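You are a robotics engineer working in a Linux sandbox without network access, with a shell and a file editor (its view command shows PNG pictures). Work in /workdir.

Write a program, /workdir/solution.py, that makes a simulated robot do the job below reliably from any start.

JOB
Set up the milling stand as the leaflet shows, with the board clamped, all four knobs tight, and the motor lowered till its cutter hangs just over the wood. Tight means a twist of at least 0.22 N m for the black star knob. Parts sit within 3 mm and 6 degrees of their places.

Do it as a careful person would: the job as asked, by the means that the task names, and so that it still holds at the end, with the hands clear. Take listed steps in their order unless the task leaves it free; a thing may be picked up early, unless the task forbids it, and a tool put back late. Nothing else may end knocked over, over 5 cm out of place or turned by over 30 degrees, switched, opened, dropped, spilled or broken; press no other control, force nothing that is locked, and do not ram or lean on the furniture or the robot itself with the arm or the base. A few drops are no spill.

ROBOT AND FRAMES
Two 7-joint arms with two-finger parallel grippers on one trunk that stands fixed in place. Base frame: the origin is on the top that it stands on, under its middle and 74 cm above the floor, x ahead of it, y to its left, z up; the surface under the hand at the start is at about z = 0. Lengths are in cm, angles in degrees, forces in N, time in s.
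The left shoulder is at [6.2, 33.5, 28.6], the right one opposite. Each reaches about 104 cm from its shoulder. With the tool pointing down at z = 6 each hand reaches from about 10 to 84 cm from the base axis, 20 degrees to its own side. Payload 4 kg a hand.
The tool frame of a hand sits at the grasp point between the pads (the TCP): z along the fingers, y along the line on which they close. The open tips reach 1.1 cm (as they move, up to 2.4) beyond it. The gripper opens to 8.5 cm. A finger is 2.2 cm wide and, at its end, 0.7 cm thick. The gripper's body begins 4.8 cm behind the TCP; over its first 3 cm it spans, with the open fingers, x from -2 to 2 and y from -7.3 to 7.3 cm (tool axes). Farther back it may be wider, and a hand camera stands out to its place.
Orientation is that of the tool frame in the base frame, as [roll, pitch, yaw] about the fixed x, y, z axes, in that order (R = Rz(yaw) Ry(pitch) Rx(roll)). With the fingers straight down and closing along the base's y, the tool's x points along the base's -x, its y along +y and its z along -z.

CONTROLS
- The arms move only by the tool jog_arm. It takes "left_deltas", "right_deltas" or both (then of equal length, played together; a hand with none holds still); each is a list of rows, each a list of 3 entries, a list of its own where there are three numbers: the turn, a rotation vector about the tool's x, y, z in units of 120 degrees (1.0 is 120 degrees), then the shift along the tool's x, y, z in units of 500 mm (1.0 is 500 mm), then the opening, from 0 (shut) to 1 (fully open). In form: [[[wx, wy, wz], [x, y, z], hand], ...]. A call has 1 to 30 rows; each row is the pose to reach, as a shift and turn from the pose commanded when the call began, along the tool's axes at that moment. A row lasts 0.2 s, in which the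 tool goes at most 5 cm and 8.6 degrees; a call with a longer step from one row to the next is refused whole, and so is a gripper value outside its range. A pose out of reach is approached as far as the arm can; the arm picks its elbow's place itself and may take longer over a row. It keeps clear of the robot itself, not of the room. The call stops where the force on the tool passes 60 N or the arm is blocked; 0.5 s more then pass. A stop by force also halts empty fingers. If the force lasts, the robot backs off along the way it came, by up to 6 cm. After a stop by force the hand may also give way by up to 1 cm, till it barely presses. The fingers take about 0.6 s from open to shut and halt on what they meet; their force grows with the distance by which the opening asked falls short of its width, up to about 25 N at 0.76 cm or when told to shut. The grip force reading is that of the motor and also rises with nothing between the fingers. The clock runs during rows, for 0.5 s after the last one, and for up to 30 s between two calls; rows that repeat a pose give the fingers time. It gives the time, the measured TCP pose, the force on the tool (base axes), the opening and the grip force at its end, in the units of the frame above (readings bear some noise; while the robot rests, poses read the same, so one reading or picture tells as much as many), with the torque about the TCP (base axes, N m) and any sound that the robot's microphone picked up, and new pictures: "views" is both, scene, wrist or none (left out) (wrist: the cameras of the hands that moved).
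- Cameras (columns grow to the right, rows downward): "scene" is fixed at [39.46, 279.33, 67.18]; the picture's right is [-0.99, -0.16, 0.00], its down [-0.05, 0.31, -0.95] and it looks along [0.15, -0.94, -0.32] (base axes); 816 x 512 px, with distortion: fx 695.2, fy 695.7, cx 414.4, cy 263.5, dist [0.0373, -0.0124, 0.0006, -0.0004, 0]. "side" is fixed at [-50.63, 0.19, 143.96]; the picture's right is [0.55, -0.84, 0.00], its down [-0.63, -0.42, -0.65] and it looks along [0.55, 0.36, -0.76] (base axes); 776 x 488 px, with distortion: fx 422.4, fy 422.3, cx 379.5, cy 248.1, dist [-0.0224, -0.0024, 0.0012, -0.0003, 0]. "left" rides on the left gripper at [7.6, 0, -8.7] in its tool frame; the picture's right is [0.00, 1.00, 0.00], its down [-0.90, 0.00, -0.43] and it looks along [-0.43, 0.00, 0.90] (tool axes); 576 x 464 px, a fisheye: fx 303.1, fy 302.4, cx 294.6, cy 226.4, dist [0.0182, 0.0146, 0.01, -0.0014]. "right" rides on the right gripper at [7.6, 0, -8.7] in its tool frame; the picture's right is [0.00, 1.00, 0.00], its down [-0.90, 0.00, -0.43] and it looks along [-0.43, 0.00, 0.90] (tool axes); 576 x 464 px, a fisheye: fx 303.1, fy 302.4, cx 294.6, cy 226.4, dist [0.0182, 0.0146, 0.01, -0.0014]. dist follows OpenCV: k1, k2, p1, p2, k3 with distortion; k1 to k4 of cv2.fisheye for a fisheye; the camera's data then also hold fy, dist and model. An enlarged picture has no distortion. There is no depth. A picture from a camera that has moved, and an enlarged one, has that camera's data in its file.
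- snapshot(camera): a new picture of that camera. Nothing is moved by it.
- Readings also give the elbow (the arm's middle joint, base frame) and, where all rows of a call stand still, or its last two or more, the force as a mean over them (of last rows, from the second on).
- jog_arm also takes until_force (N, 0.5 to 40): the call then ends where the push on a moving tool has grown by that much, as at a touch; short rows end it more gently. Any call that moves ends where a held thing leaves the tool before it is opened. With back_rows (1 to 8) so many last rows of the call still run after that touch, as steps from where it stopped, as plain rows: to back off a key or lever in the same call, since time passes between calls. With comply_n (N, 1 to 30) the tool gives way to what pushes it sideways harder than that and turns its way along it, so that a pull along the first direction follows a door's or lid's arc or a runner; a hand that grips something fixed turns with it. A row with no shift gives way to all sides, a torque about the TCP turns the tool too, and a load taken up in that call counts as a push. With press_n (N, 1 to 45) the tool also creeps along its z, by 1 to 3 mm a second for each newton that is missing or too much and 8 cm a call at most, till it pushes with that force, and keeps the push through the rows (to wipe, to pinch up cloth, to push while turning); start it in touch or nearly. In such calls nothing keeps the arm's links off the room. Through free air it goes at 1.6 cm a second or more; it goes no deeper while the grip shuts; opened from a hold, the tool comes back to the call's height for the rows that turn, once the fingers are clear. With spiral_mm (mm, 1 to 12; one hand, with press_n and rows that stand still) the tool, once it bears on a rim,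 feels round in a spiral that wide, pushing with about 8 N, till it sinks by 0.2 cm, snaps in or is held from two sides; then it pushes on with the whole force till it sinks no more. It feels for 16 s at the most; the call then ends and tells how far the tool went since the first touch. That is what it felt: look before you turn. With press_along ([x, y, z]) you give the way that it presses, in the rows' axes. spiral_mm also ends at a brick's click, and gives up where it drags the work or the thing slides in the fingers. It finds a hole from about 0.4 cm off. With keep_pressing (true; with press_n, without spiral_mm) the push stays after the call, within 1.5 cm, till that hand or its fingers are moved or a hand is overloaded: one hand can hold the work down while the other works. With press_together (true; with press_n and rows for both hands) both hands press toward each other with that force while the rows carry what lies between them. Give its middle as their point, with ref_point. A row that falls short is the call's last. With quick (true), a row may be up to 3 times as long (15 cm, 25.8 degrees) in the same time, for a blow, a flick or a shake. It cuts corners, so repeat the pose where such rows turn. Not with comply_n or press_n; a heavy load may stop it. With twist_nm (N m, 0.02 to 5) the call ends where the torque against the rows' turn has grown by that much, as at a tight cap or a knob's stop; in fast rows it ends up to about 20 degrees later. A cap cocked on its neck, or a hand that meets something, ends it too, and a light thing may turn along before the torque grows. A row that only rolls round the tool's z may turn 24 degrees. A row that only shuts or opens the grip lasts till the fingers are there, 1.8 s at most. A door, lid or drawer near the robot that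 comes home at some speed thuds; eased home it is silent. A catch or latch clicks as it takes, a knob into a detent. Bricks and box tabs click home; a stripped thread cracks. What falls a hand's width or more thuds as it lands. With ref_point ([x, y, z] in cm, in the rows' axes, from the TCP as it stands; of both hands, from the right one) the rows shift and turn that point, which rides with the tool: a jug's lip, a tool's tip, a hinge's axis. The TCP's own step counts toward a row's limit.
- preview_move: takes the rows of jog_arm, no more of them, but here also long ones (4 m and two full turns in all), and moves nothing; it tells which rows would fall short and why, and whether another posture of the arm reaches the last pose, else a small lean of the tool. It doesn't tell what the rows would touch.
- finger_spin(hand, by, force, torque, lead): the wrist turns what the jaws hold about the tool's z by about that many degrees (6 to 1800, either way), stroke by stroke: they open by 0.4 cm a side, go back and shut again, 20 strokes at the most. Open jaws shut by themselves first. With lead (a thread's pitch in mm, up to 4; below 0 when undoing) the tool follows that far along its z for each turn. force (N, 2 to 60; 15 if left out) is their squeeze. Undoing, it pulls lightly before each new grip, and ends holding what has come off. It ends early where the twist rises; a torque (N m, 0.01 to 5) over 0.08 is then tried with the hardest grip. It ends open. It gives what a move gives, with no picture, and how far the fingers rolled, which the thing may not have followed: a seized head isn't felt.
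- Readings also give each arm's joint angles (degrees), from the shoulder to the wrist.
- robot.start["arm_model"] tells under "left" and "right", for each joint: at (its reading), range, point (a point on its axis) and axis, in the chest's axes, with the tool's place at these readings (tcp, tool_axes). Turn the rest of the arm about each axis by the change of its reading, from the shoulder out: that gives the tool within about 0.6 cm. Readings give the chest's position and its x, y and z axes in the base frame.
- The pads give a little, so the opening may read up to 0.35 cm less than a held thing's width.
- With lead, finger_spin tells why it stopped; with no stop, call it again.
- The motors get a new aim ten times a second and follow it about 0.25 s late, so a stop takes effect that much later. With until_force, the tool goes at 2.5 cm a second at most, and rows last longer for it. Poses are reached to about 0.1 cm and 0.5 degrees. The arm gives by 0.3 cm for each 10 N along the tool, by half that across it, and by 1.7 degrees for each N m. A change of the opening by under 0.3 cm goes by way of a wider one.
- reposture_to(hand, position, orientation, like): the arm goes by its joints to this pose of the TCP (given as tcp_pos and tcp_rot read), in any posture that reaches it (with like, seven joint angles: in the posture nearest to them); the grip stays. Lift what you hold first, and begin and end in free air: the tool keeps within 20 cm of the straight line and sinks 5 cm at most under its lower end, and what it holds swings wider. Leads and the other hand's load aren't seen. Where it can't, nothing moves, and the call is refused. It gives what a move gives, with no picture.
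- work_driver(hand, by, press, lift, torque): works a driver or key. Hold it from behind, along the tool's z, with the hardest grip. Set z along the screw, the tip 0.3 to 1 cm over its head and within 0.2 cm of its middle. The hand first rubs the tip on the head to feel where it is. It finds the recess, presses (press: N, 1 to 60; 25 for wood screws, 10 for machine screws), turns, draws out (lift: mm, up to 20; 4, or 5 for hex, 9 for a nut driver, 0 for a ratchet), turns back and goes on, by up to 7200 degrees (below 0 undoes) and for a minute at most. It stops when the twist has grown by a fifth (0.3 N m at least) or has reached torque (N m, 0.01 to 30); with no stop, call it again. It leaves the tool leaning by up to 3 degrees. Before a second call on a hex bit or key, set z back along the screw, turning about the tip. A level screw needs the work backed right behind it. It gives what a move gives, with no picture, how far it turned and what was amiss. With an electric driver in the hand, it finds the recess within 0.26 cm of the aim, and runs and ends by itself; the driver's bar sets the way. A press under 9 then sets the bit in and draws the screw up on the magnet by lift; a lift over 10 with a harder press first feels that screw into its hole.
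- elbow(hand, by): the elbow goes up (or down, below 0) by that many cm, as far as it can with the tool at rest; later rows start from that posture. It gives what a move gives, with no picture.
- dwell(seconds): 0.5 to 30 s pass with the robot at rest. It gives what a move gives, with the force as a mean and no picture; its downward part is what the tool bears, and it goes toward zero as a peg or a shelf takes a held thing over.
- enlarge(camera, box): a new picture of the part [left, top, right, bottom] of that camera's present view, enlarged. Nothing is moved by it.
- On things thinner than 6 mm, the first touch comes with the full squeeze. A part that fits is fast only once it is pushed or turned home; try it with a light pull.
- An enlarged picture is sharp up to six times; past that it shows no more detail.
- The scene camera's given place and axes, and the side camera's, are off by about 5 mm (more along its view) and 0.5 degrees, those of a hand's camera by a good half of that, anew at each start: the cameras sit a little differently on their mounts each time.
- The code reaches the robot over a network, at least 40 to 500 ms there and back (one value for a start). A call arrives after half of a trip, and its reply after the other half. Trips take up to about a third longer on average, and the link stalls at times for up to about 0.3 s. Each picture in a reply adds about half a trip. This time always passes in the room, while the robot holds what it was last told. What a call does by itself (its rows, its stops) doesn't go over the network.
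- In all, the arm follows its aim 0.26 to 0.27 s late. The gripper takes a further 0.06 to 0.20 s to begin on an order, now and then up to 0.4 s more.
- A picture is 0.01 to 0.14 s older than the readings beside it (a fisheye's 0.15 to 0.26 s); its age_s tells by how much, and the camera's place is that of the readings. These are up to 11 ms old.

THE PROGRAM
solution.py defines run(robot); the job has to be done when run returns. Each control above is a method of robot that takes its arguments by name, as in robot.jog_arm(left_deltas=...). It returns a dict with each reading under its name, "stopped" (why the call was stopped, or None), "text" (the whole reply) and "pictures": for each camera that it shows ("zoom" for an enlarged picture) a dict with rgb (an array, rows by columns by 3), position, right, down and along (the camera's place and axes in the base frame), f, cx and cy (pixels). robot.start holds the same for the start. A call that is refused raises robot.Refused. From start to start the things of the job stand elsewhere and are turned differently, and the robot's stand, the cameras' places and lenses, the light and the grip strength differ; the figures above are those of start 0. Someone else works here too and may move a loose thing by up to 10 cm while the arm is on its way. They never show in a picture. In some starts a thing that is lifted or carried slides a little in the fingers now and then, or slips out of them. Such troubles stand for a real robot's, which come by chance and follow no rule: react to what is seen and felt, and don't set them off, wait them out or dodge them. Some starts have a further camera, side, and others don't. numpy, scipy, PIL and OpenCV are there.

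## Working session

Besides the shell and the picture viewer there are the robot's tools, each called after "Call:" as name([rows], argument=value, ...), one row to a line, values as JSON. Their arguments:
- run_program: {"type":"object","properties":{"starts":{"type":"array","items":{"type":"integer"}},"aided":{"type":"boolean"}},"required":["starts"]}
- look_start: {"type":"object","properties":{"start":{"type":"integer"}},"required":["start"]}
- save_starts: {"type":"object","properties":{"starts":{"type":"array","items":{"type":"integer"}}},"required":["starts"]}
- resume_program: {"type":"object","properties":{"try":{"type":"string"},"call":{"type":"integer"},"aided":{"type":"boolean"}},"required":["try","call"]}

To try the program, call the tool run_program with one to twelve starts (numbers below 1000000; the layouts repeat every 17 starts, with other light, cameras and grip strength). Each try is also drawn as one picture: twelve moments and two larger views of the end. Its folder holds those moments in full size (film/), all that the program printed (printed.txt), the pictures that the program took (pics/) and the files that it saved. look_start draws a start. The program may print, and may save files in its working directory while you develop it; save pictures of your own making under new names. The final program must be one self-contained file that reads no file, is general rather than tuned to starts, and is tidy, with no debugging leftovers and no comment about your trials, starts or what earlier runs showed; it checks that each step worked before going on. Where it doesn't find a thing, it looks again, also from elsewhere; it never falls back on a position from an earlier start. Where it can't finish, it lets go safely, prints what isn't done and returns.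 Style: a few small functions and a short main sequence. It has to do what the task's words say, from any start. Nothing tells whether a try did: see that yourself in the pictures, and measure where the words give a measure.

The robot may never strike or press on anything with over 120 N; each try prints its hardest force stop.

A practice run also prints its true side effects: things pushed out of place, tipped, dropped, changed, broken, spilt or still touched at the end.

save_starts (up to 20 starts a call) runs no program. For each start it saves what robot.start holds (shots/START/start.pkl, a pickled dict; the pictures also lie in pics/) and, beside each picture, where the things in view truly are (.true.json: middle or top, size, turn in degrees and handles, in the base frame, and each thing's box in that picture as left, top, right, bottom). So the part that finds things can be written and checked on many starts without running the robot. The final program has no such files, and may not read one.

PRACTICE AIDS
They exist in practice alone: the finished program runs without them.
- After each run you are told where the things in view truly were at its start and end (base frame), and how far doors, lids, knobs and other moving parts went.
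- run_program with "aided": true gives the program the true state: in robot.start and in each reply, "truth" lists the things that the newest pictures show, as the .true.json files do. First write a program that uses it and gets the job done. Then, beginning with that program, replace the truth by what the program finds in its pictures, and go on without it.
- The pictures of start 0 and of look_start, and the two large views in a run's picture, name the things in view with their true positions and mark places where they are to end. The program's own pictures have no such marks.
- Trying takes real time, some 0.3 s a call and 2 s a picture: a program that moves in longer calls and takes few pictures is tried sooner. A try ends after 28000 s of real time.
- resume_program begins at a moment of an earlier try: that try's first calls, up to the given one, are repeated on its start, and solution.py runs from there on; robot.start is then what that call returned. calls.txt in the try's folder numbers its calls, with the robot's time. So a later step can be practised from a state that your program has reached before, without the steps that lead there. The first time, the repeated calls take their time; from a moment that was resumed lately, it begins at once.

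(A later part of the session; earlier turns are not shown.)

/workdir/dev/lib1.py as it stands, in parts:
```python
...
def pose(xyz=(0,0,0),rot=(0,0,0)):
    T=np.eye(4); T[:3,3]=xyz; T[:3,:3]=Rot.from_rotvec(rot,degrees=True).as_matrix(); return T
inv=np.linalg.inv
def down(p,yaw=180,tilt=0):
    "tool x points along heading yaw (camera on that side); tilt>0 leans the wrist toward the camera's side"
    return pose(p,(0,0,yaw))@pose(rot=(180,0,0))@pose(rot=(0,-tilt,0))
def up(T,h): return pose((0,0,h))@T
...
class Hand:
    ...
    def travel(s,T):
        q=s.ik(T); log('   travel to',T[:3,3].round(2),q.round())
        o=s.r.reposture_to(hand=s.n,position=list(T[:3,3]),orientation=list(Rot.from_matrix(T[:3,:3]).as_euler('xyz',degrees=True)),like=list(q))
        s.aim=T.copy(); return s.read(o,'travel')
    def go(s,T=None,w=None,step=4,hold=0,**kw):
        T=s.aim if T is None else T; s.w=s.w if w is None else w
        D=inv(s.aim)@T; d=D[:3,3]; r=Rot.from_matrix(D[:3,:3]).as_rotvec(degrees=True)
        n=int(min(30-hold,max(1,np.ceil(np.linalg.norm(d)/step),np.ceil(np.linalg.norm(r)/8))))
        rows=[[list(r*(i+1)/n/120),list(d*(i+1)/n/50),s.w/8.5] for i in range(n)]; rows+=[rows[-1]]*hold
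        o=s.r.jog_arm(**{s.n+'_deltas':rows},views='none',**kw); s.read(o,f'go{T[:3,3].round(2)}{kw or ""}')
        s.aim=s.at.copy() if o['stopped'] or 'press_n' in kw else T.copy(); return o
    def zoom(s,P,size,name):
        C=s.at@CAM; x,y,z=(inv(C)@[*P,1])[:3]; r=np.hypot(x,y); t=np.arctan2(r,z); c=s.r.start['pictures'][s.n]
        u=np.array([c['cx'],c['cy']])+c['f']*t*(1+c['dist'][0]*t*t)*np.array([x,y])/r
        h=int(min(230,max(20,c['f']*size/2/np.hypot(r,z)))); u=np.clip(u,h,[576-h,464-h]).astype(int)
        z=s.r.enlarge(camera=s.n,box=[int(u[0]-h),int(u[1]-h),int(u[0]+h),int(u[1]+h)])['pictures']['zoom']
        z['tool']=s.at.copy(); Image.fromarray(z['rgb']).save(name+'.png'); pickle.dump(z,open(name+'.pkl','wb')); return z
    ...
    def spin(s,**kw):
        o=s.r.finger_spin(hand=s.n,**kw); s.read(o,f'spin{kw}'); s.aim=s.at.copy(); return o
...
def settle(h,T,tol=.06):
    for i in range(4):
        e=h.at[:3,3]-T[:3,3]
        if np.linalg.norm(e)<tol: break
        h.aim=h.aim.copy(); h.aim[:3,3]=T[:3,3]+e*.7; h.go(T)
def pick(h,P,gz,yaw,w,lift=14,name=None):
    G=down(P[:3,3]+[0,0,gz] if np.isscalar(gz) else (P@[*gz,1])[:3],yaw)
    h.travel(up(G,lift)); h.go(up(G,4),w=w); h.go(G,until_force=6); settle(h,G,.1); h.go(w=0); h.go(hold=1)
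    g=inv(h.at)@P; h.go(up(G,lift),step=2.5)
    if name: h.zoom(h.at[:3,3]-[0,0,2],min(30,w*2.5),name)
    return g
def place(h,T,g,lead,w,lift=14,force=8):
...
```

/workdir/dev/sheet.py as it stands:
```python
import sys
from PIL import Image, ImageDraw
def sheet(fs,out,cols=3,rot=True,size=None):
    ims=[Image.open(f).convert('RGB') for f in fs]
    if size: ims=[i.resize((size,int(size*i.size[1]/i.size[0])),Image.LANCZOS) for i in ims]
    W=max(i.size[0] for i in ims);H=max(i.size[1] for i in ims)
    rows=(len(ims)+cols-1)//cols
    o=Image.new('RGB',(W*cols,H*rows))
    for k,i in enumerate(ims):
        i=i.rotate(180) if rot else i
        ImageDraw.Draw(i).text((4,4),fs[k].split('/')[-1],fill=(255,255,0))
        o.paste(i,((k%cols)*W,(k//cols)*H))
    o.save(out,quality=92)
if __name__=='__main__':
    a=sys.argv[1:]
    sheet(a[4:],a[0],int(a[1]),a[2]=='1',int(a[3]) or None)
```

View /workdir/pics/a.jpg

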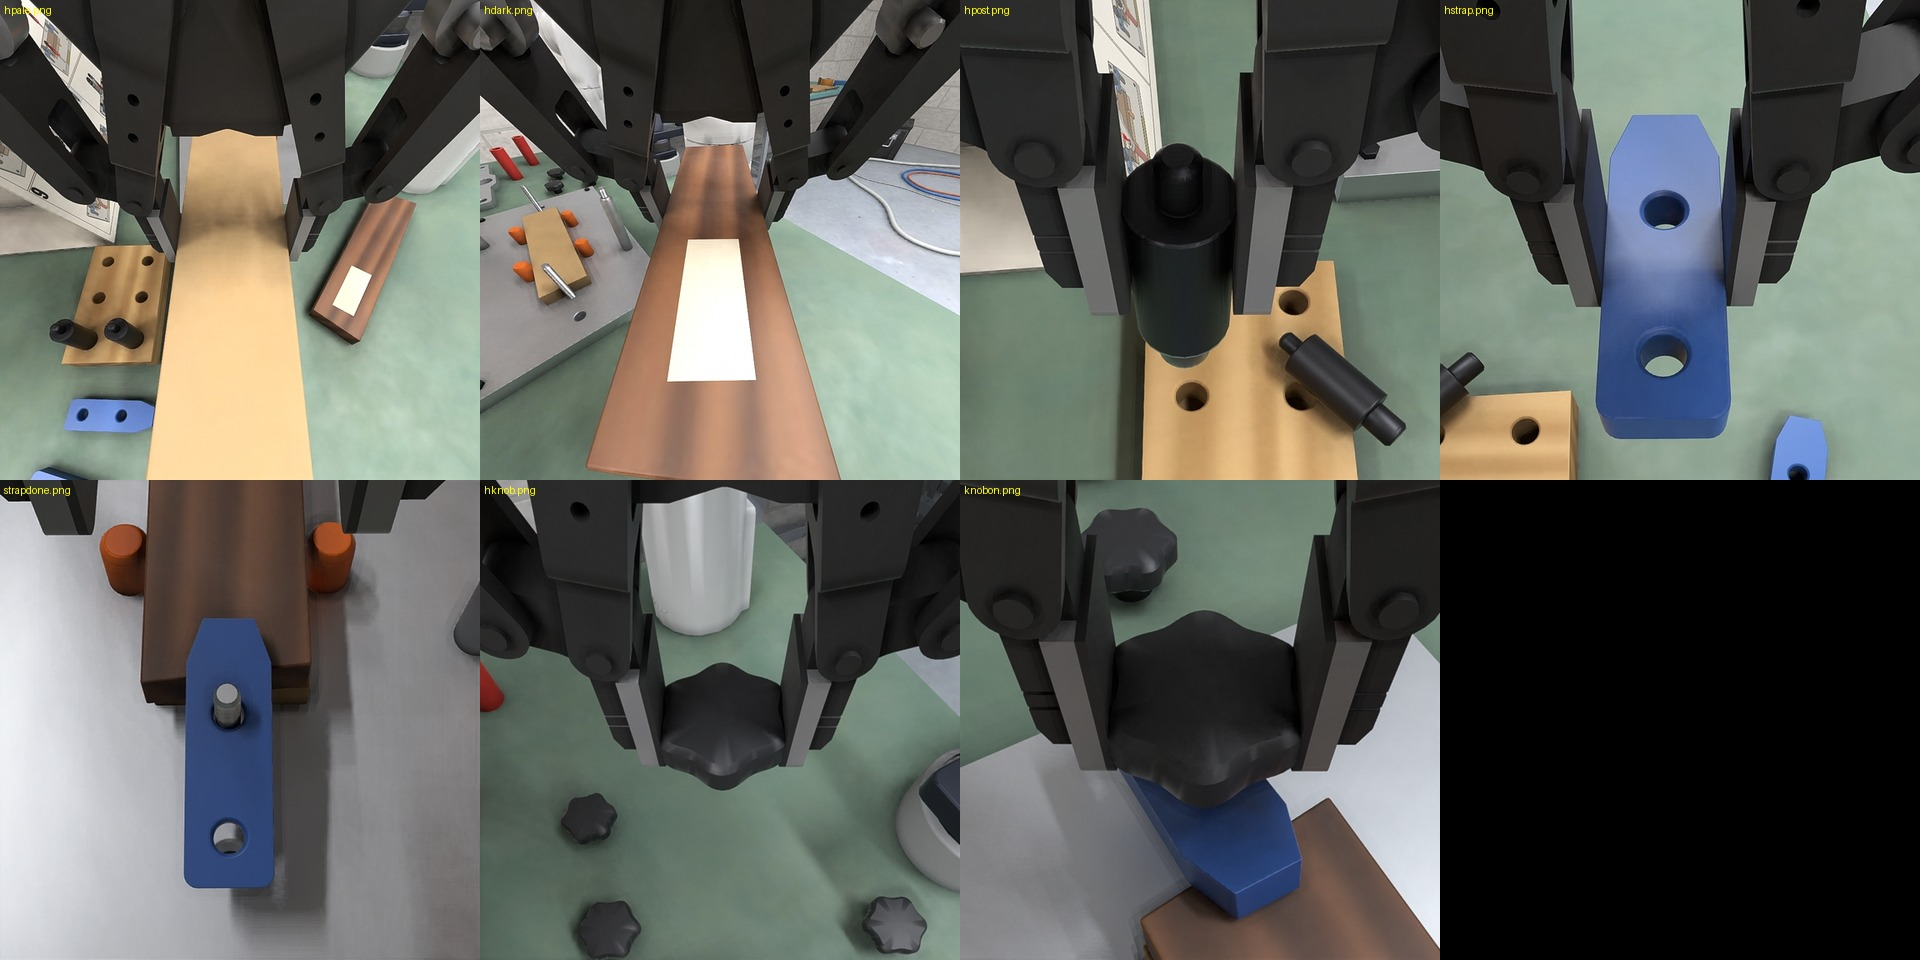

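```bash
cd /workdir; R=runs/008_start0; awk '($1>104 && $1<148) || ($1>178 && $1<196)' $R/log.txt | grep -v '^   ' | sed 's/ q \[[^]]*\]//; s/stopped in row [0-9]* ([a-z]* hand): //' | cut -c1-330
```

```text
108.2 l travel [35.8, 54.42, 16.38] [-179.8, 0.0, 83.9] F [-0.4, -0.3, -0.2] M [-0.01, 0.01, 0.02] w 3.09 0.0
109.4 l go[35.8 54.4  6.4] [35.8, 54.42, 6.38] [-179.8, 0.0, 83.9] F [-1.1, 0.0, 0.2] M [-0.02, 0.0, 0.04] w 7.21 0.0
111.6 l go[35.8 54.4  2.4]{'until_force': 6} [35.87, 54.55, 2.3] [-179.9, 0.0, 83.9] F [-0.3, 0.2, 0.1] M [0.0, -0.01, 0.0] w 7.21 0.1
112.4 l go[35.8 54.4  2.4] [35.77, 54.4, 2.42] [-179.9, -0.1, 83.9] F [-0.2, -0.9, 0.3] M [0.05, -0.01, 0.0] w 7.21 0.1
114.2 l go[35.8 54.4  2.4] [35.78, 54.38, 2.42] [-179.9, -0.1, 83.8] F [-1.0, 0.0, 0.3] M [0.07, -0.02, 0.02] w 5.5 24.8
115.2 l go[35.8 54.4  2.4] [35.79, 54.38, 2.42] [-179.9, -0.2, 83.8] F [0.2, -1.0, 0.2] M [0.11, -0.05, -0.01] w 5.5 24.7
117.0 l go[35.8 54.4 16.4] [35.61, 54.33, 16.78] [-179.9, -0.1, 83.9] F [-0.3, -0.3, -1.8] M [0.01, -0.01, 0.01] w 5.5 24.9
121.6 l travel [30.51, 19.99, 20.44] [-179.8, 0.0, 89.8] F [0.1, -0.1, -2.2] M [0.01, 0.02, -0.01] w 5.5 24.5
123.4 l go[30.54 20.02  7.52] [30.48, 19.94, 7.44] [-179.8, 0.0, 89.8] F [-0.1, -0.4, -1.4] M [0.01, -0.06, -0.03] w 5.5 24.6
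124.2 l go[30.54 20.02  7.52] [30.58, 19.97, 7.53] [-179.8, 0.1, 89.8] F [-0.1, -0.6, -1.5] M [0.03, 0.02, -0.02] w 5.5 24.2
124.9 l go[30.54 20.02  7.52] [30.56, 20.07, 7.53] [-179.8, 0.0, 89.8] F [0.2, -0.7, -1.6] M [0.02, -0.01, -0.02] w 5.5 24.7
127.0 l go[30.54 20.02  4.02]{'until_force': 8} [30.58, 20.11, 4.97] [-179.8, 0.0, 89.9] F [0.5, -0.3, -0.9] M [-0.01, -0.01, -0.04] w 5.44 24.9 the force on the tool changed by as much as was asked; the commanded pose now lies on the row's line, as far along as the tool got
144.0 l go[30.58 20.11  4.97]{'press_n': 15, 'spiral_mm': 4} [30.58, 20.46, 4.64] [179.7, -0.1, 89.9] F [-0.3, -1.3, 5.6] M [-0.26, -0.09, -0.03] w 5.5 25.1 the left tool went since the first touch: [-0.02, 0.35, -0.28]
145.0 l go[30.54 20.02  4.02]{'until_force': 8} [30.53, 20.58, 4.64] [179.9, -0.3, 89.8] F [-0.1, -0.9, 1.9] M [0.24, 0.02, -0.04] w 5.51 24.4 the force on the tool changed by as much as was asked; the commanded pose now lies on the row's line, as far along as the tool got
146.5 l go[30.53 20.58  4.64] [30.56, 20.67, 4.56] [179.8, -0.1, 89.9] F [0.6, 0.0, 0.2] M [-0.02, -0.02, 0.02] w 6.56 0.1
147.9 l go[30.54 20.02 20.42] [30.42, 19.98, 20.35] [179.7, -0.1, 89.9] F [-0.5, -0.3, -0.6] M [-0.01, 0.0, 0.0] w 6.56 0.0
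179.8 l travel [46.09, 55.56, 20.64] [-179.9, 0.3, 85.1] F [0.8, 0.0, 0.5] M [0.0, 0.02, 0.01] w 6.55 0.1
181.0 l go[46.06 55.48 10.6 ] [46.26, 55.69, 10.44] [-179.9, 0.0, 85.1] F [1.3, 0.0, 0.7] M [-0.01, 0.02, 0.02] w 3.27 0.1
183.3 l go[46.06 55.48  6.6 ]{'until_force': 6} [46.13, 55.59, 6.62] [-179.9, -0.1, 85.1] F [-0.4, 0.6, 0.0] M [-0.02, -0.01, -0.03] w 3.27 0.2
184.1 l go[46.06 55.48  6.6 ] [46.05, 55.47, 6.55] [180.0, -0.1, 85.1] F [0.3, 0.4, 1.1] M [0.03, -0.01, 0.0] w 3.27 0.1
185.3 l go[46.06 55.48  6.6 ] [46.05, 55.47, 6.55] [180.0, -0.1, 85.1] F [0.1, 0.2, 0.5] M [0.0, 0.02, -0.01] w 2.01 24.8
186.3 l go[46.06 55.48  6.6 ] [46.05, 55.47, 6.55] [180.0, -0.1, 85.1] F [0.9, 0.0, 0.9] M [-0.01, 0.0, -0.01] w 2.01 24.7
188.2 l go[46.06 55.48 20.6 ] [46.09, 55.34, 19.61] [179.8, -0.3, 85.1] F [0.5, -0.1, 0.3] M [0.01, 0.03, 0.01] w 0.01 20.0 the held thing left the tool; the commanded pose is now the measured one
193.6 l travel [30.53, 4.24, 20.15] [179.8, -0.2, 90.2] F [-0.7, -0.5, -0.4] M [-0.02, -0.04, -0.02] w 0.01 20.0
195.1 l go[30.54  4.23  7.95] [30.52, 4.19, 7.94] [179.9, -0.3, 90.2] F [-0.1, -0.3, -0.5] M [-0.01, -0.02, -0.02] w 0.01 20.9
```

```bash
cd /workdir; sed -i "s/c=s.r.start\['pictures'\]\[s.n\]/c=dict(f=303.1,cx=294.6,cy=226.4,dist=[.0182])/" dev/lib1.py; cat dev/lib1.py > solution.py; cat >> solution.py <<'EOF'
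def run(robot):
    L=Hand(robot,'left'); R=Hand(robot,'right'); R.w=0
    OR=np.array([30.47,20.0,0])
    g=inv(down([0,0,3.2],61.2))
    R.go(up(R.at,10))
    H=pose(OR+[-0.04,12.2,8.1])@inv(g)
    R.travel(up(H,8)); R.go(up(H,.4)); settle(R,up(H,.4)); R.go(up(H,-1.2),until_force=5); R.go(hold=2)
    R.zoom(R.at[:3,3]-[0,0,2],9,'knobon')
    for i in range(4):
        o=R.spin(by=1800,lead=1.25,torque=.35,force=20)
        if 'twist' in o['text'] : break
    R.zoom(R.at[:3,3]-[0,0,2],9,'knobtight')
    R.w=5; R.go(); R.go(up(R.at,12))
    for p,s in (((33.813,-21.822),1),((28.9,-30.8),-1)):
        g=pick(R,pose([*p,0]),7.5,30,4.2,lift=16,name='hsleeve'); place(R,pose(OR+[9.19*s+.025*s,-7.71*s+.03*s,2]),g,10.7,4.2,lift=16)
    g=pick(R,pose([40.626,-20.488,0],(0,0,-88.83)),2.4,91.17,7.5,lift=18,name='hbridge'); place(R,pose(OR+[0,0,9.8],(0,0,-40+.15)),g,2.9,7.5,lift=9)
    R.zoom(OR+[0,0,11],28,'bridgedone')
    g=pick(R,pose([49.79,-6.517,6.8]),9,90,7,lift=16,name='hmotor')
    L.travel(down([30,40,20],90,55)); R.travel(down([36,0,30],90)); L.zoom([36,0,22],20,'motorside')
    L.travel(down([30,60,30],30))
    place(R,pose(OR+[0,0,11.4]),g,5.2,7,lift=10)
    R.zoom(OR+[0,0,11],28,'motordone')
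EOF
```

```text
(no output)
```

Call:
resume_program(try="008_start0", call=169)

```text
start 0: the program ran to its end; ended at 633 s after 90 calls; force stops 0; side effects: none; picture: runs/009_start0/film.png
truly, at the start (base frame, cm): orange stop peg middle [45.2, 46.3, 3.1], turned -95.0 degrees; orange stop peg middle [49.8, 45.9, 3.1], turned -95.0 degrees; orange stop peg middle [45.6, 50.9, 3.1], turned -95.0 degrees; orange stop peg middle [50.2, 50.4, 3.1], turned -95.0 degrees; pale packing board middle [35.8, 54.4, 0.9], turned -96.0 degrees; dark hardwood board middle [18.7, 47.8, 1.0], turned -129.0 degrees; black heel post middle [46.0, 55.4, 4.1], turned -95.0 degrees; blue strap clamp middle [48.2, 62.0, 0.6], turned -8.0 degrees; red depth sleeve middle [33.8, -21.8, 3.9], turned -107.0 degrees; black heel post middle [50.6, 55.0, 4.1], turned -95.0 degrees; blue strap clamp middle [50.6, 68.0, 0.6], turned -20.0 degrees; red depth sleeve middle [28.9, -30.8, 3.9], turned -95.0 degrees; motor bridge middle [40.6, -20.5, 0.8], turned -89.0 degrees; milling motor middle [49.9, -6.5, 9.4], turned -90.0 degrees; black star knob middle [9.9, 3.1, 1.2], turned 90.0 degrees; black star knob middle [18.7, -4.5, 1.2], turned 121.0 degrees
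truly, at the end (base frame, cm): orange stop peg middle [34.2, 15.0, 2.7], turned -168.0 degrees; orange stop peg middle [26.7, 15.0, 2.7], turned -168.0 degrees; orange stop peg middle [34.2, 25.0, 2.7], turned -167.0 degrees; orange stop peg middle [26.7, 25.0, 2.7], turned 169.0 degrees; pale packing board middle [30.4, 19.8, 2.9], turned -90.0 degrees; dark hardwood board middle [18.9, 47.8, 1.0], turned -128.0 degrees; black heel post middle [48.9, 52.5, 3.4], turned -140.0 degrees; blue strap clamp middle [30.5, 33.2, 6.1], turned 91.0 degrees; red depth sleeve middle [39.7, 12.3, 5.9], turned -106.0 degrees; black heel post middle [30.5, 35.8, 3.7], turned -90.0 degrees; blue strap clamp middle [30.5, 6.8, 4.1], turned -90.0 degrees; red depth sleeve middle [21.2, 27.7, 5.9], turned -95.0 degrees; motor bridge middle [40.6, -20.4, 0.8], turned -89.0 degrees; milling motor middle [37.2, 19.9, 5.3], turned -53.0 degrees; black star knob middle [9.9, 3.1, 1.2], turned 90.0 degrees; black star knob middle [30.5, 32.2, 8.2], turned 121.0 degrees
```

```bash
cd /workdir; R=$(ls -d runs/*_start0|tail -1); echo $R; tail -1 $R/calls.txt; (head -16 $R/log.txt|tail -11; grep -B1 'short by' $R/log.txt) | sed 's/ q \[[^]]*\]//; s/stopped in row [0-9]* ([a-z]* hand): //; s/the force on the tool changed.*/TOUCH/' | grep -v '^--' | cut -c1-460 ; python3 dev/sheet.py pics/a.jpg 4 1 480 $R/{knobon,knobtight,hsleeve,hbridge,bridgedone,hmotor,motorside,motordone}.png
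```

```text
runs/009_start0
259 632.9 s enlarge
315.4 r go[30.43 32.2  11.7 ] [30.28, 32.28, 11.79] [179.9, -0.2, 61.1] F [-0.9, -0.5, 0.7] M [-0.04, 0.0, -0.03] w 3.44 24.9
316.2 r go[30.43 32.2  11.7 ] [30.41, 32.21, 11.53] [179.9, 0.0, 61.1] F [-0.1, -0.1, -0.2] M [0.0, 0.02, 0.01] w 3.44 24.6
317.0 r go[30.43 32.2  11.7 ] [30.53, 32.2, 11.79] [180.0, 0.0, 61.1] F [0.5, 0.0, -0.6] M [0.02, -0.01, 0.04] w 3.44 25.1
317.8 r go[30.43 32.2  11.7 ] [30.51, 32.19, 11.75] [179.9, 0.0, 61.1] F [0.5, 0.7, -0.9] M [-0.01, 0.03, -0.01] w 3.44 24.6
318.5 r go[30.43 32.2  11.7 ] [30.38, 32.19, 11.69] [179.9, 0.0, 61.1] F [-0.9, 0.3, 0.1] M [-0.02, 0.02, 0.01] w 3.44 24.9
319.9 r go[30.43 32.2  10.1 ]{'until_force': 5} [30.46, 32.17, 10.95] [179.9, 0.1, 61.0] F [1.1, 0.3, 0.6] M [-0.03, 0.04, -0.03] w 3.44 24.7 TOUCH
321.1 r go[30.46 32.17 10.95] [30.46, 32.17, 10.95] [179.9, 0.1, 61.0] F [1.8, -1.4, 1.0] M [0.0, 0.0, -0.06] w 3.44 24.5
384.8 r spin{'by': 1800, 'lead': 1.25, 'torque': 0.35, 'force': 20} [30.49, 32.26, 10.63] [179.9, 0.5, -88.9] F [-0.3, -0.5, -0.1] M [0.0, 0.0, 0.02] w 5.22 0.0 fingers rolled: 870.0 strokes: 6
444.9 r spin{'by': 1800, 'lead': 1.25, 'torque': 0.35, 'force': 20} [30.48, 32.18, 10.45] [-179.7, -0.3, -89.2] F [0.4, 0.3, -0.6] M [-0.02, 0.01, -0.03] w 5.22 0.0 fingers rolled: 720.0 strokes: 5
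510.2 r spin{'by': 1800, 'lead': 1.25, 'torque': 0.35, 'force': 20} [30.45, 32.17, 10.32] [179.5, -0.2, 60.3] F [-0.3, 0.3, -0.4] M [-0.03, -0.02, -0.01] w 5.22 0.2 fingers rolled: 552.0 strokes: 6 stopped: the twist at the wrist rose to the torque asked for
511.9 r go[30.45 32.17 10.32] [30.45, 32.17, 10.32] [179.5, -0.2, 60.3] F [-0.1, 1.0, -0.2] M [0.02, 0.04, 0.01] w 4.99 0.1
543.0 r go[39.68 12.25  9.12]{'until_force': 8} [39.63, 12.24, 9.52] [-179.9, -0.3, 30.3] F [-1.9, 2.3, 6.7] M [-0.08, 0.03, 0.03] w 2.71 24.7
   short by [-0.05 -0.01  0.  ]
570.2 r go[21.28 27.69  9.14]{'until_force': 8} [21.33, 27.77, 9.52] [-180.0, -0.2, 29.9] F [1.1, -1.4, 6.6] M [-0.05, -0.07, -0.01] w 2.8 24.1
   short by [ 0.04  0.08 -0.02]
599.2 r go[30.44 20.03 11.76]{'until_force': 8} [30.23, 19.88, 11.96] [179.8, -0.2, 140.0] F [-0.8, 0.4, 0.1] M [0.02, -0.01, -0.02] w 0.04 13.3
   short by [-0.21 -0.15 -0.2 ]
630.3 r go[30.53 19.97 20.06]{'until_force': 8} [30.57, 20.06, 20.15] [-180.0, -0.2, 90.2] F [-0.1, -0.5, -6.0] M [0.01, 0.0, 0.01] w 5.19 25.1
   short by [ 0.04  0.09 -0.31]
```

View /workdir/pics/a.jpg

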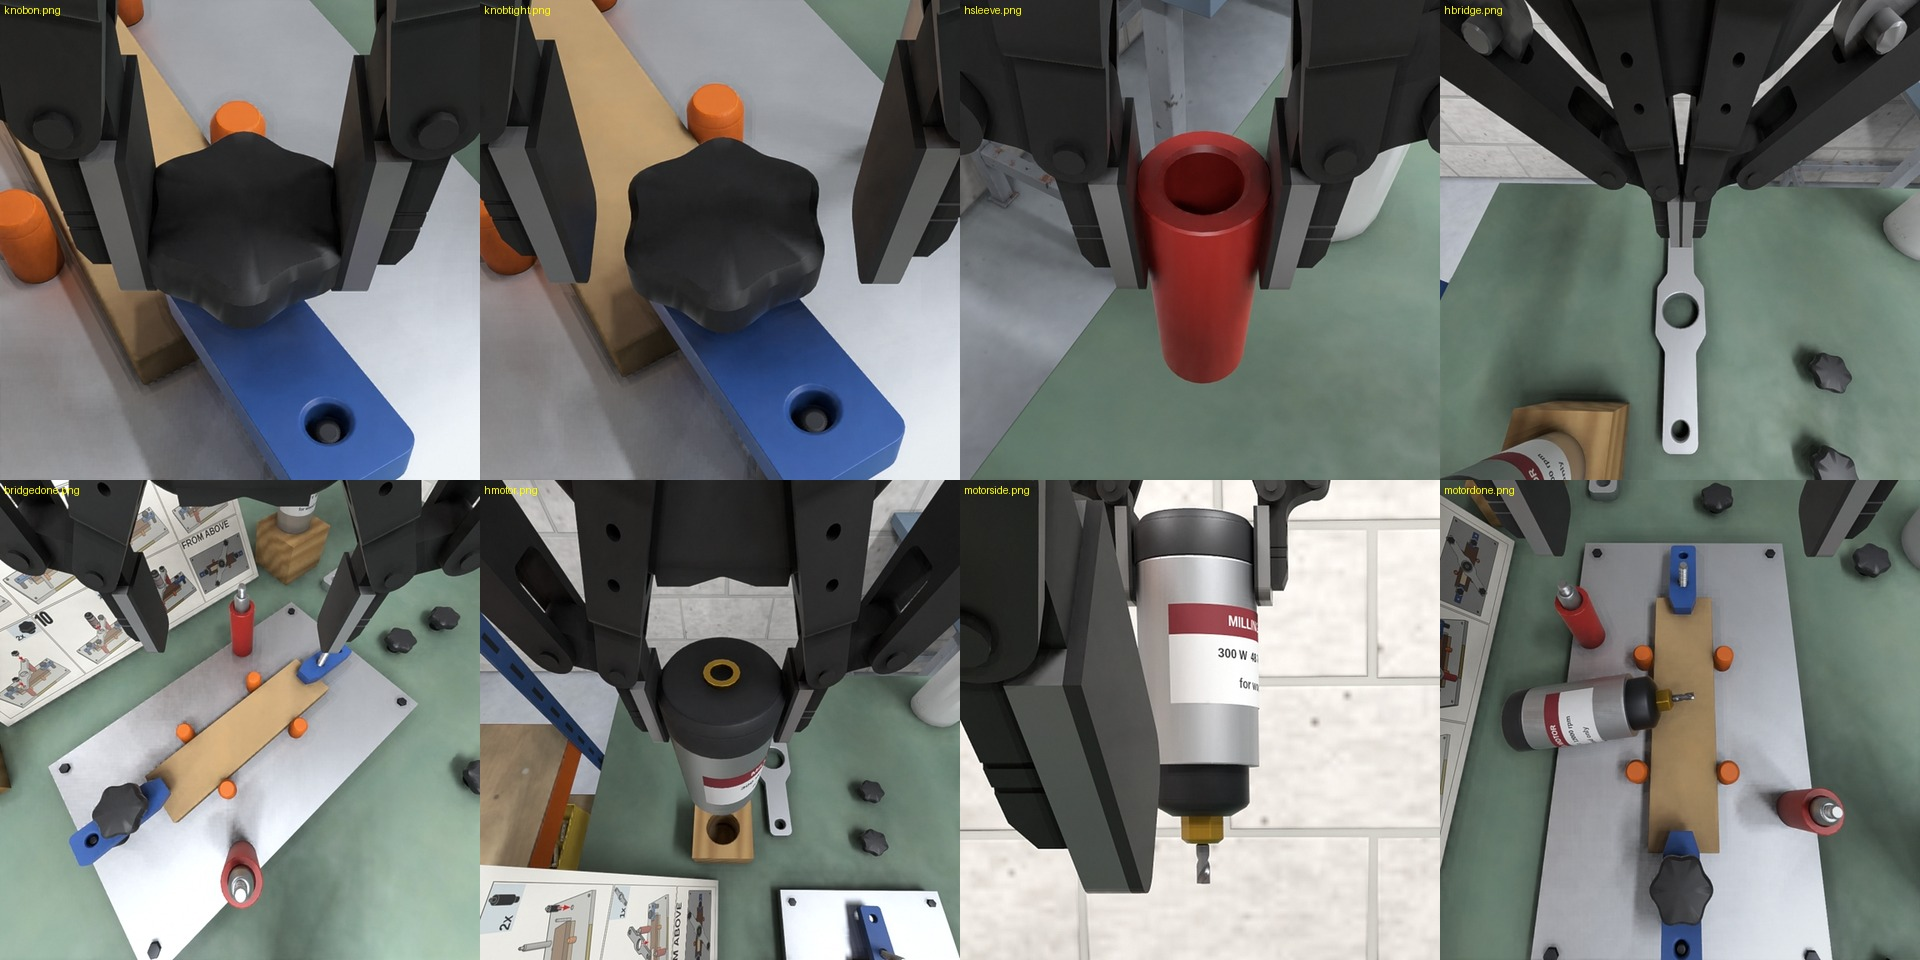

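```bash
cd /workdir; ls; ls dev runs; cat dev/lib1.py; cat dev/geo.py
```

```text
dev
pics
runs
shots
solution.py
start0
dev:
ba.py
eR0.npy
geo.py
lib0.py
lib1.py
m1.py
m2.py
meas.py
plate0.pkl
sheet.py

runs:
002_start0
003_start0
004_start0
005_start0
006_start0
007_start0
007_start19
007_start22
008_start0
009_start0
import numpy as np, cv2, pickle, time
from scipy.spatial.transform import Rotation as Rot
from PIL import Image
LOG=open('log.txt','w')
def log(*a): print(*a,file=LOG,flush=True)
def pose(xyz=(0,0,0),rot=(0,0,0)):
    T=np.eye(4); T[:3,3]=xyz; T[:3,:3]=Rot.from_rotvec(rot,degrees=True).as_matrix(); return T
inv=np.linalg.inv
def down(p,yaw=180,tilt=0):
    "tool x points along heading yaw (camera on that side); tilt>0 leans the wrist toward the camera's side"
    return pose(p,(0,0,yaw))@pose(rot=(180,0,0))@pose(rot=(0,-tilt,0))
def up(T,h): return pose((0,0,h))@T
CAM=np.eye(4); CAM[:3,3]=(7.6,0,-8.7); CAM[:3,:3]=np.array([[0,1,0],[-.9026,0,-.4305],[-.4305,0,.9026]]).T
class Hand:
    def __init__(s,robot,n):
        s.r=robot; s.n=n; s.sg=1 if n=='left' else -1; s.S=np.array([6,33*s.sg,28.6]); s.w=8.5
        s.read(robot.start); s.aim=s.at.copy()
    def read(s,o,tag=''):
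        n=s.n; s.o=o; s.at=np.eye(4); s.at[:3,3]=o[n+'_tcp_pos']; s.at[:3,:3]=Rot.from_euler('xyz',o[n+'_tcp_rot'],degrees=True).as_matrix()
        extra=[l for l in o['text'].split('\n') if not l.startswith(('left','right','chest','time'))]
        log(f"{o['time']:.1f} {n[0]} {tag}",o[n+'_tcp_pos'],o[n+'_tcp_rot'],'F',o[n+'_force'],'M',o[n+'_moment'],'w',o[n+'_opening'],o[n+'_grasp_force'],'q',[int(a) for a in o[n+'_joint angles']],*extra)
        return o
    def ik(s,T):
        L1,L2=42.08,31.43
        d=T[:3,3]-31*T[:3,2]-s.S; az=np.arctan2(d[1],d[0])
        c=(d@d-L1**2-L2**2)/(2*L1*L2); q4=np.arccos(np.clip(c,-1,1))
        q2=np.arctan2(np.hypot(*d[:2]),d[2])-np.arctan2(L2*np.sin(q4),L1+L2*np.cos(q4))
        F=Rot.from_euler('ZY',[az,q2+q4]).as_matrix()
        a5,q6,a7=Rot.from_matrix(F.T@T[:3,:3]@np.diag([-1,-1,1])).as_euler('ZYZ')
        return np.degrees([-s.sg*az,q2,0,q4,s.sg*a5,q6,s.sg*a7])
    def travel(s,T):
        q=s.ik(T); log('   travel to',T[:3,3].round(2),q.round())
        o=s.r.reposture_to(hand=s.n,position=list(T[:3,3]),orientation=list(Rot.from_matrix(T[:3,:3]).as_euler('xyz',degrees=True)),like=list(q))
        s.aim=T.copy(); return s.read(o,'travel')
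    def go(s,T=None,w=None,step=4,hold=0,**kw):
        T=s.aim if T is None else T; s.w=s.w if w is None else w
        D=inv(s.aim)@T; d=D[:3,3]; r=Rot.from_matrix(D[:3,:3]).as_rotvec(degrees=True)
        n=int(min(30-hold,max(1,np.ceil(np.linalg.norm(d)/step),np.ceil(np.linalg.norm(r)/8))))
        rows=[[list(r*(i+1)/n/120),list(d*(i+1)/n/50),s.w/8.5] for i in range(n)]; rows+=[rows[-1]]*hold
        o=s.r.jog_arm(**{s.n+'_deltas':rows},views='none',**kw); s.read(o,f'go{T[:3,3].round(2)}{kw or ""}')
        s.aim=s.at.copy() if o['stopped'] or 'press_n' in kw else T.copy(); return o
    def zoom(s,P,size,name):
        C=s.at@CAM; x,y,z=(inv(C)@[*P,1])[:3]; r=np.hypot(x,y); t=np.arctan2(r,z); c=dict(f=303.1,cx=294.6,cy=226.4,dist=[.0182])
        u=np.array([c['cx'],c['cy']])+c['f']*t*(1+c['dist'][0]*t*t)*np.array([x,y])/r
        h=int(min(230,max(20,c['f']*size/2/np.hypot(r,z)))); u=np.clip(u,h,[576-h,464-h]).astype(int)
        z=s.r.enlarge(camera=s.n,box=[int(u[0]-h),int(u[1]-h),int(u[0]+h),int(u[1]+h)])['pictures']['zoom']
        z['tool']=s.at.copy(); Image.fromarray(z['rgb']).save(name+'.png'); pickle.dump(z,open(name+'.pkl','wb')); return z
    def snap(s,name):
        z=s.r.snapshot(camera=s.n)['pictures'][s.n]
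        z['tool']=s.at.copy(); Image.fromarray(z['rgb']).save(name+'.png'); pickle.dump(z,open(name+'.pkl','wb')); return z
    def spin(s,**kw):
        o=s.r.finger_spin(hand=s.n,**kw); s.read(o,f'spin{kw}'); s.aim=s.at.copy(); return o
O=np.array([30.545,20.045,0])
def settle(h,T,tol=.06):
    for i in range(4):
        e=h.at[:3,3]-T[:3,3]
        if np.linalg.norm(e)<tol: break
        h.aim=h.aim.copy(); h.aim[:3,3]=T[:3,3]+e*.7; h.go(T)
def pick(h,P,gz,yaw,w,lift=14,name=None):
    G=down(P[:3,3]+[0,0,gz] if np.isscalar(gz) else (P@[*gz,1])[:3],yaw)
    h.travel(up(G,lift)); h.go(up(G,4),w=w); h.go(G,until_force=6); settle(h,G,.1); h.go(w=0); h.go(hold=1)
    g=inv(h.at)@P; h.go(up(G,lift),step=2.5)
    if name: h.zoom(h.at[:3,3]-[0,0,2],min(30,w*2.5),name)
    return g
def place(h,T,g,lead,w,lift=14,force=8):
    H=T@inv(g); h.travel(up(H,lift)); h.go(up(H,lead+.4),step=2.5); settle(h,up(H,lead+.4))
    h.go(up(H,-.4),until_force=force); log('   short by',(h.at[:3,3]-H[:3,3]).round(2))
    if h.at[2,3]-H[2,3]>.2:
        h.go(press_n=15,spiral_mm=4,hold=3); log('   short by',(h.at[:3,3]-H[:3,3]).round(2))
        h.go(up(H,-.4),until_force=force); log('   short by',(h.at[:3,3]-H[:3,3]).round(2))
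    if w: h.go(w=w); h.go(up(H,lift))
    return H
import numpy as np, cv2, json, pickle
from PIL import Image
def load(path):
    c=json.load(open(path[:-4]+'.json')); 
    for k in ('position','right','down','along'): c[k]=np.array(c[k])
    c['rgb']=np.array(Image.open(path).convert('RGB')); return c
def proj(c,P):
    d=np.asarray(P,float)-c['position']; x,y,z=d@c['right'],d@c['down'],d@c['along']
    if c.get('model')=='fisheye':
        r=np.hypot(x,y)+1e-9; t=np.arctan2(r,z); k=c['dist']
        td=t*(1+k[0]*t**2+k[1]*t**4+k[2]*t**6+k[3]*t**8)
        return np.stack([c['cx']+c['f']*td*x/r,c['cy']+c['fy']*td*y/r],-1)
    x=x/z;y=y/z
    if c.get('model')=='radial':
        k=c['dist']; r2=x*x+y*y; g=1+k[0]*r2+k[1]*r2**2+k[4]*r2**3
        x,y=x*g+2*k[2]*x*y+k[3]*(r2+2*x*x), y*g+k[2]*(r2+2*y*y)+2*k[3]*x*y
    return np.stack([c['cx']+c['f']*x,c['cy']+c.get('fy',c['f'])*y],-1)
def ortho(c,z,x0,x1,y0,y1,s):
    # rows: x descending, cols: y descending
    xs=x1-(np.arange(int((x1-x0)*s))+.5)/s; ys=y1-(np.arange(int((y1-y0)*s))+.5)/s
    X,Y=np.meshgrid(xs,ys,indexing='ij'); u=proj(c,np.stack([X,Y,np.full_like(X,z)],-1)).astype(np.float32)
    return cv2.remap(c['rgb'],u[...,0],u[...,1],cv2.INTER_LINEAR)
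```

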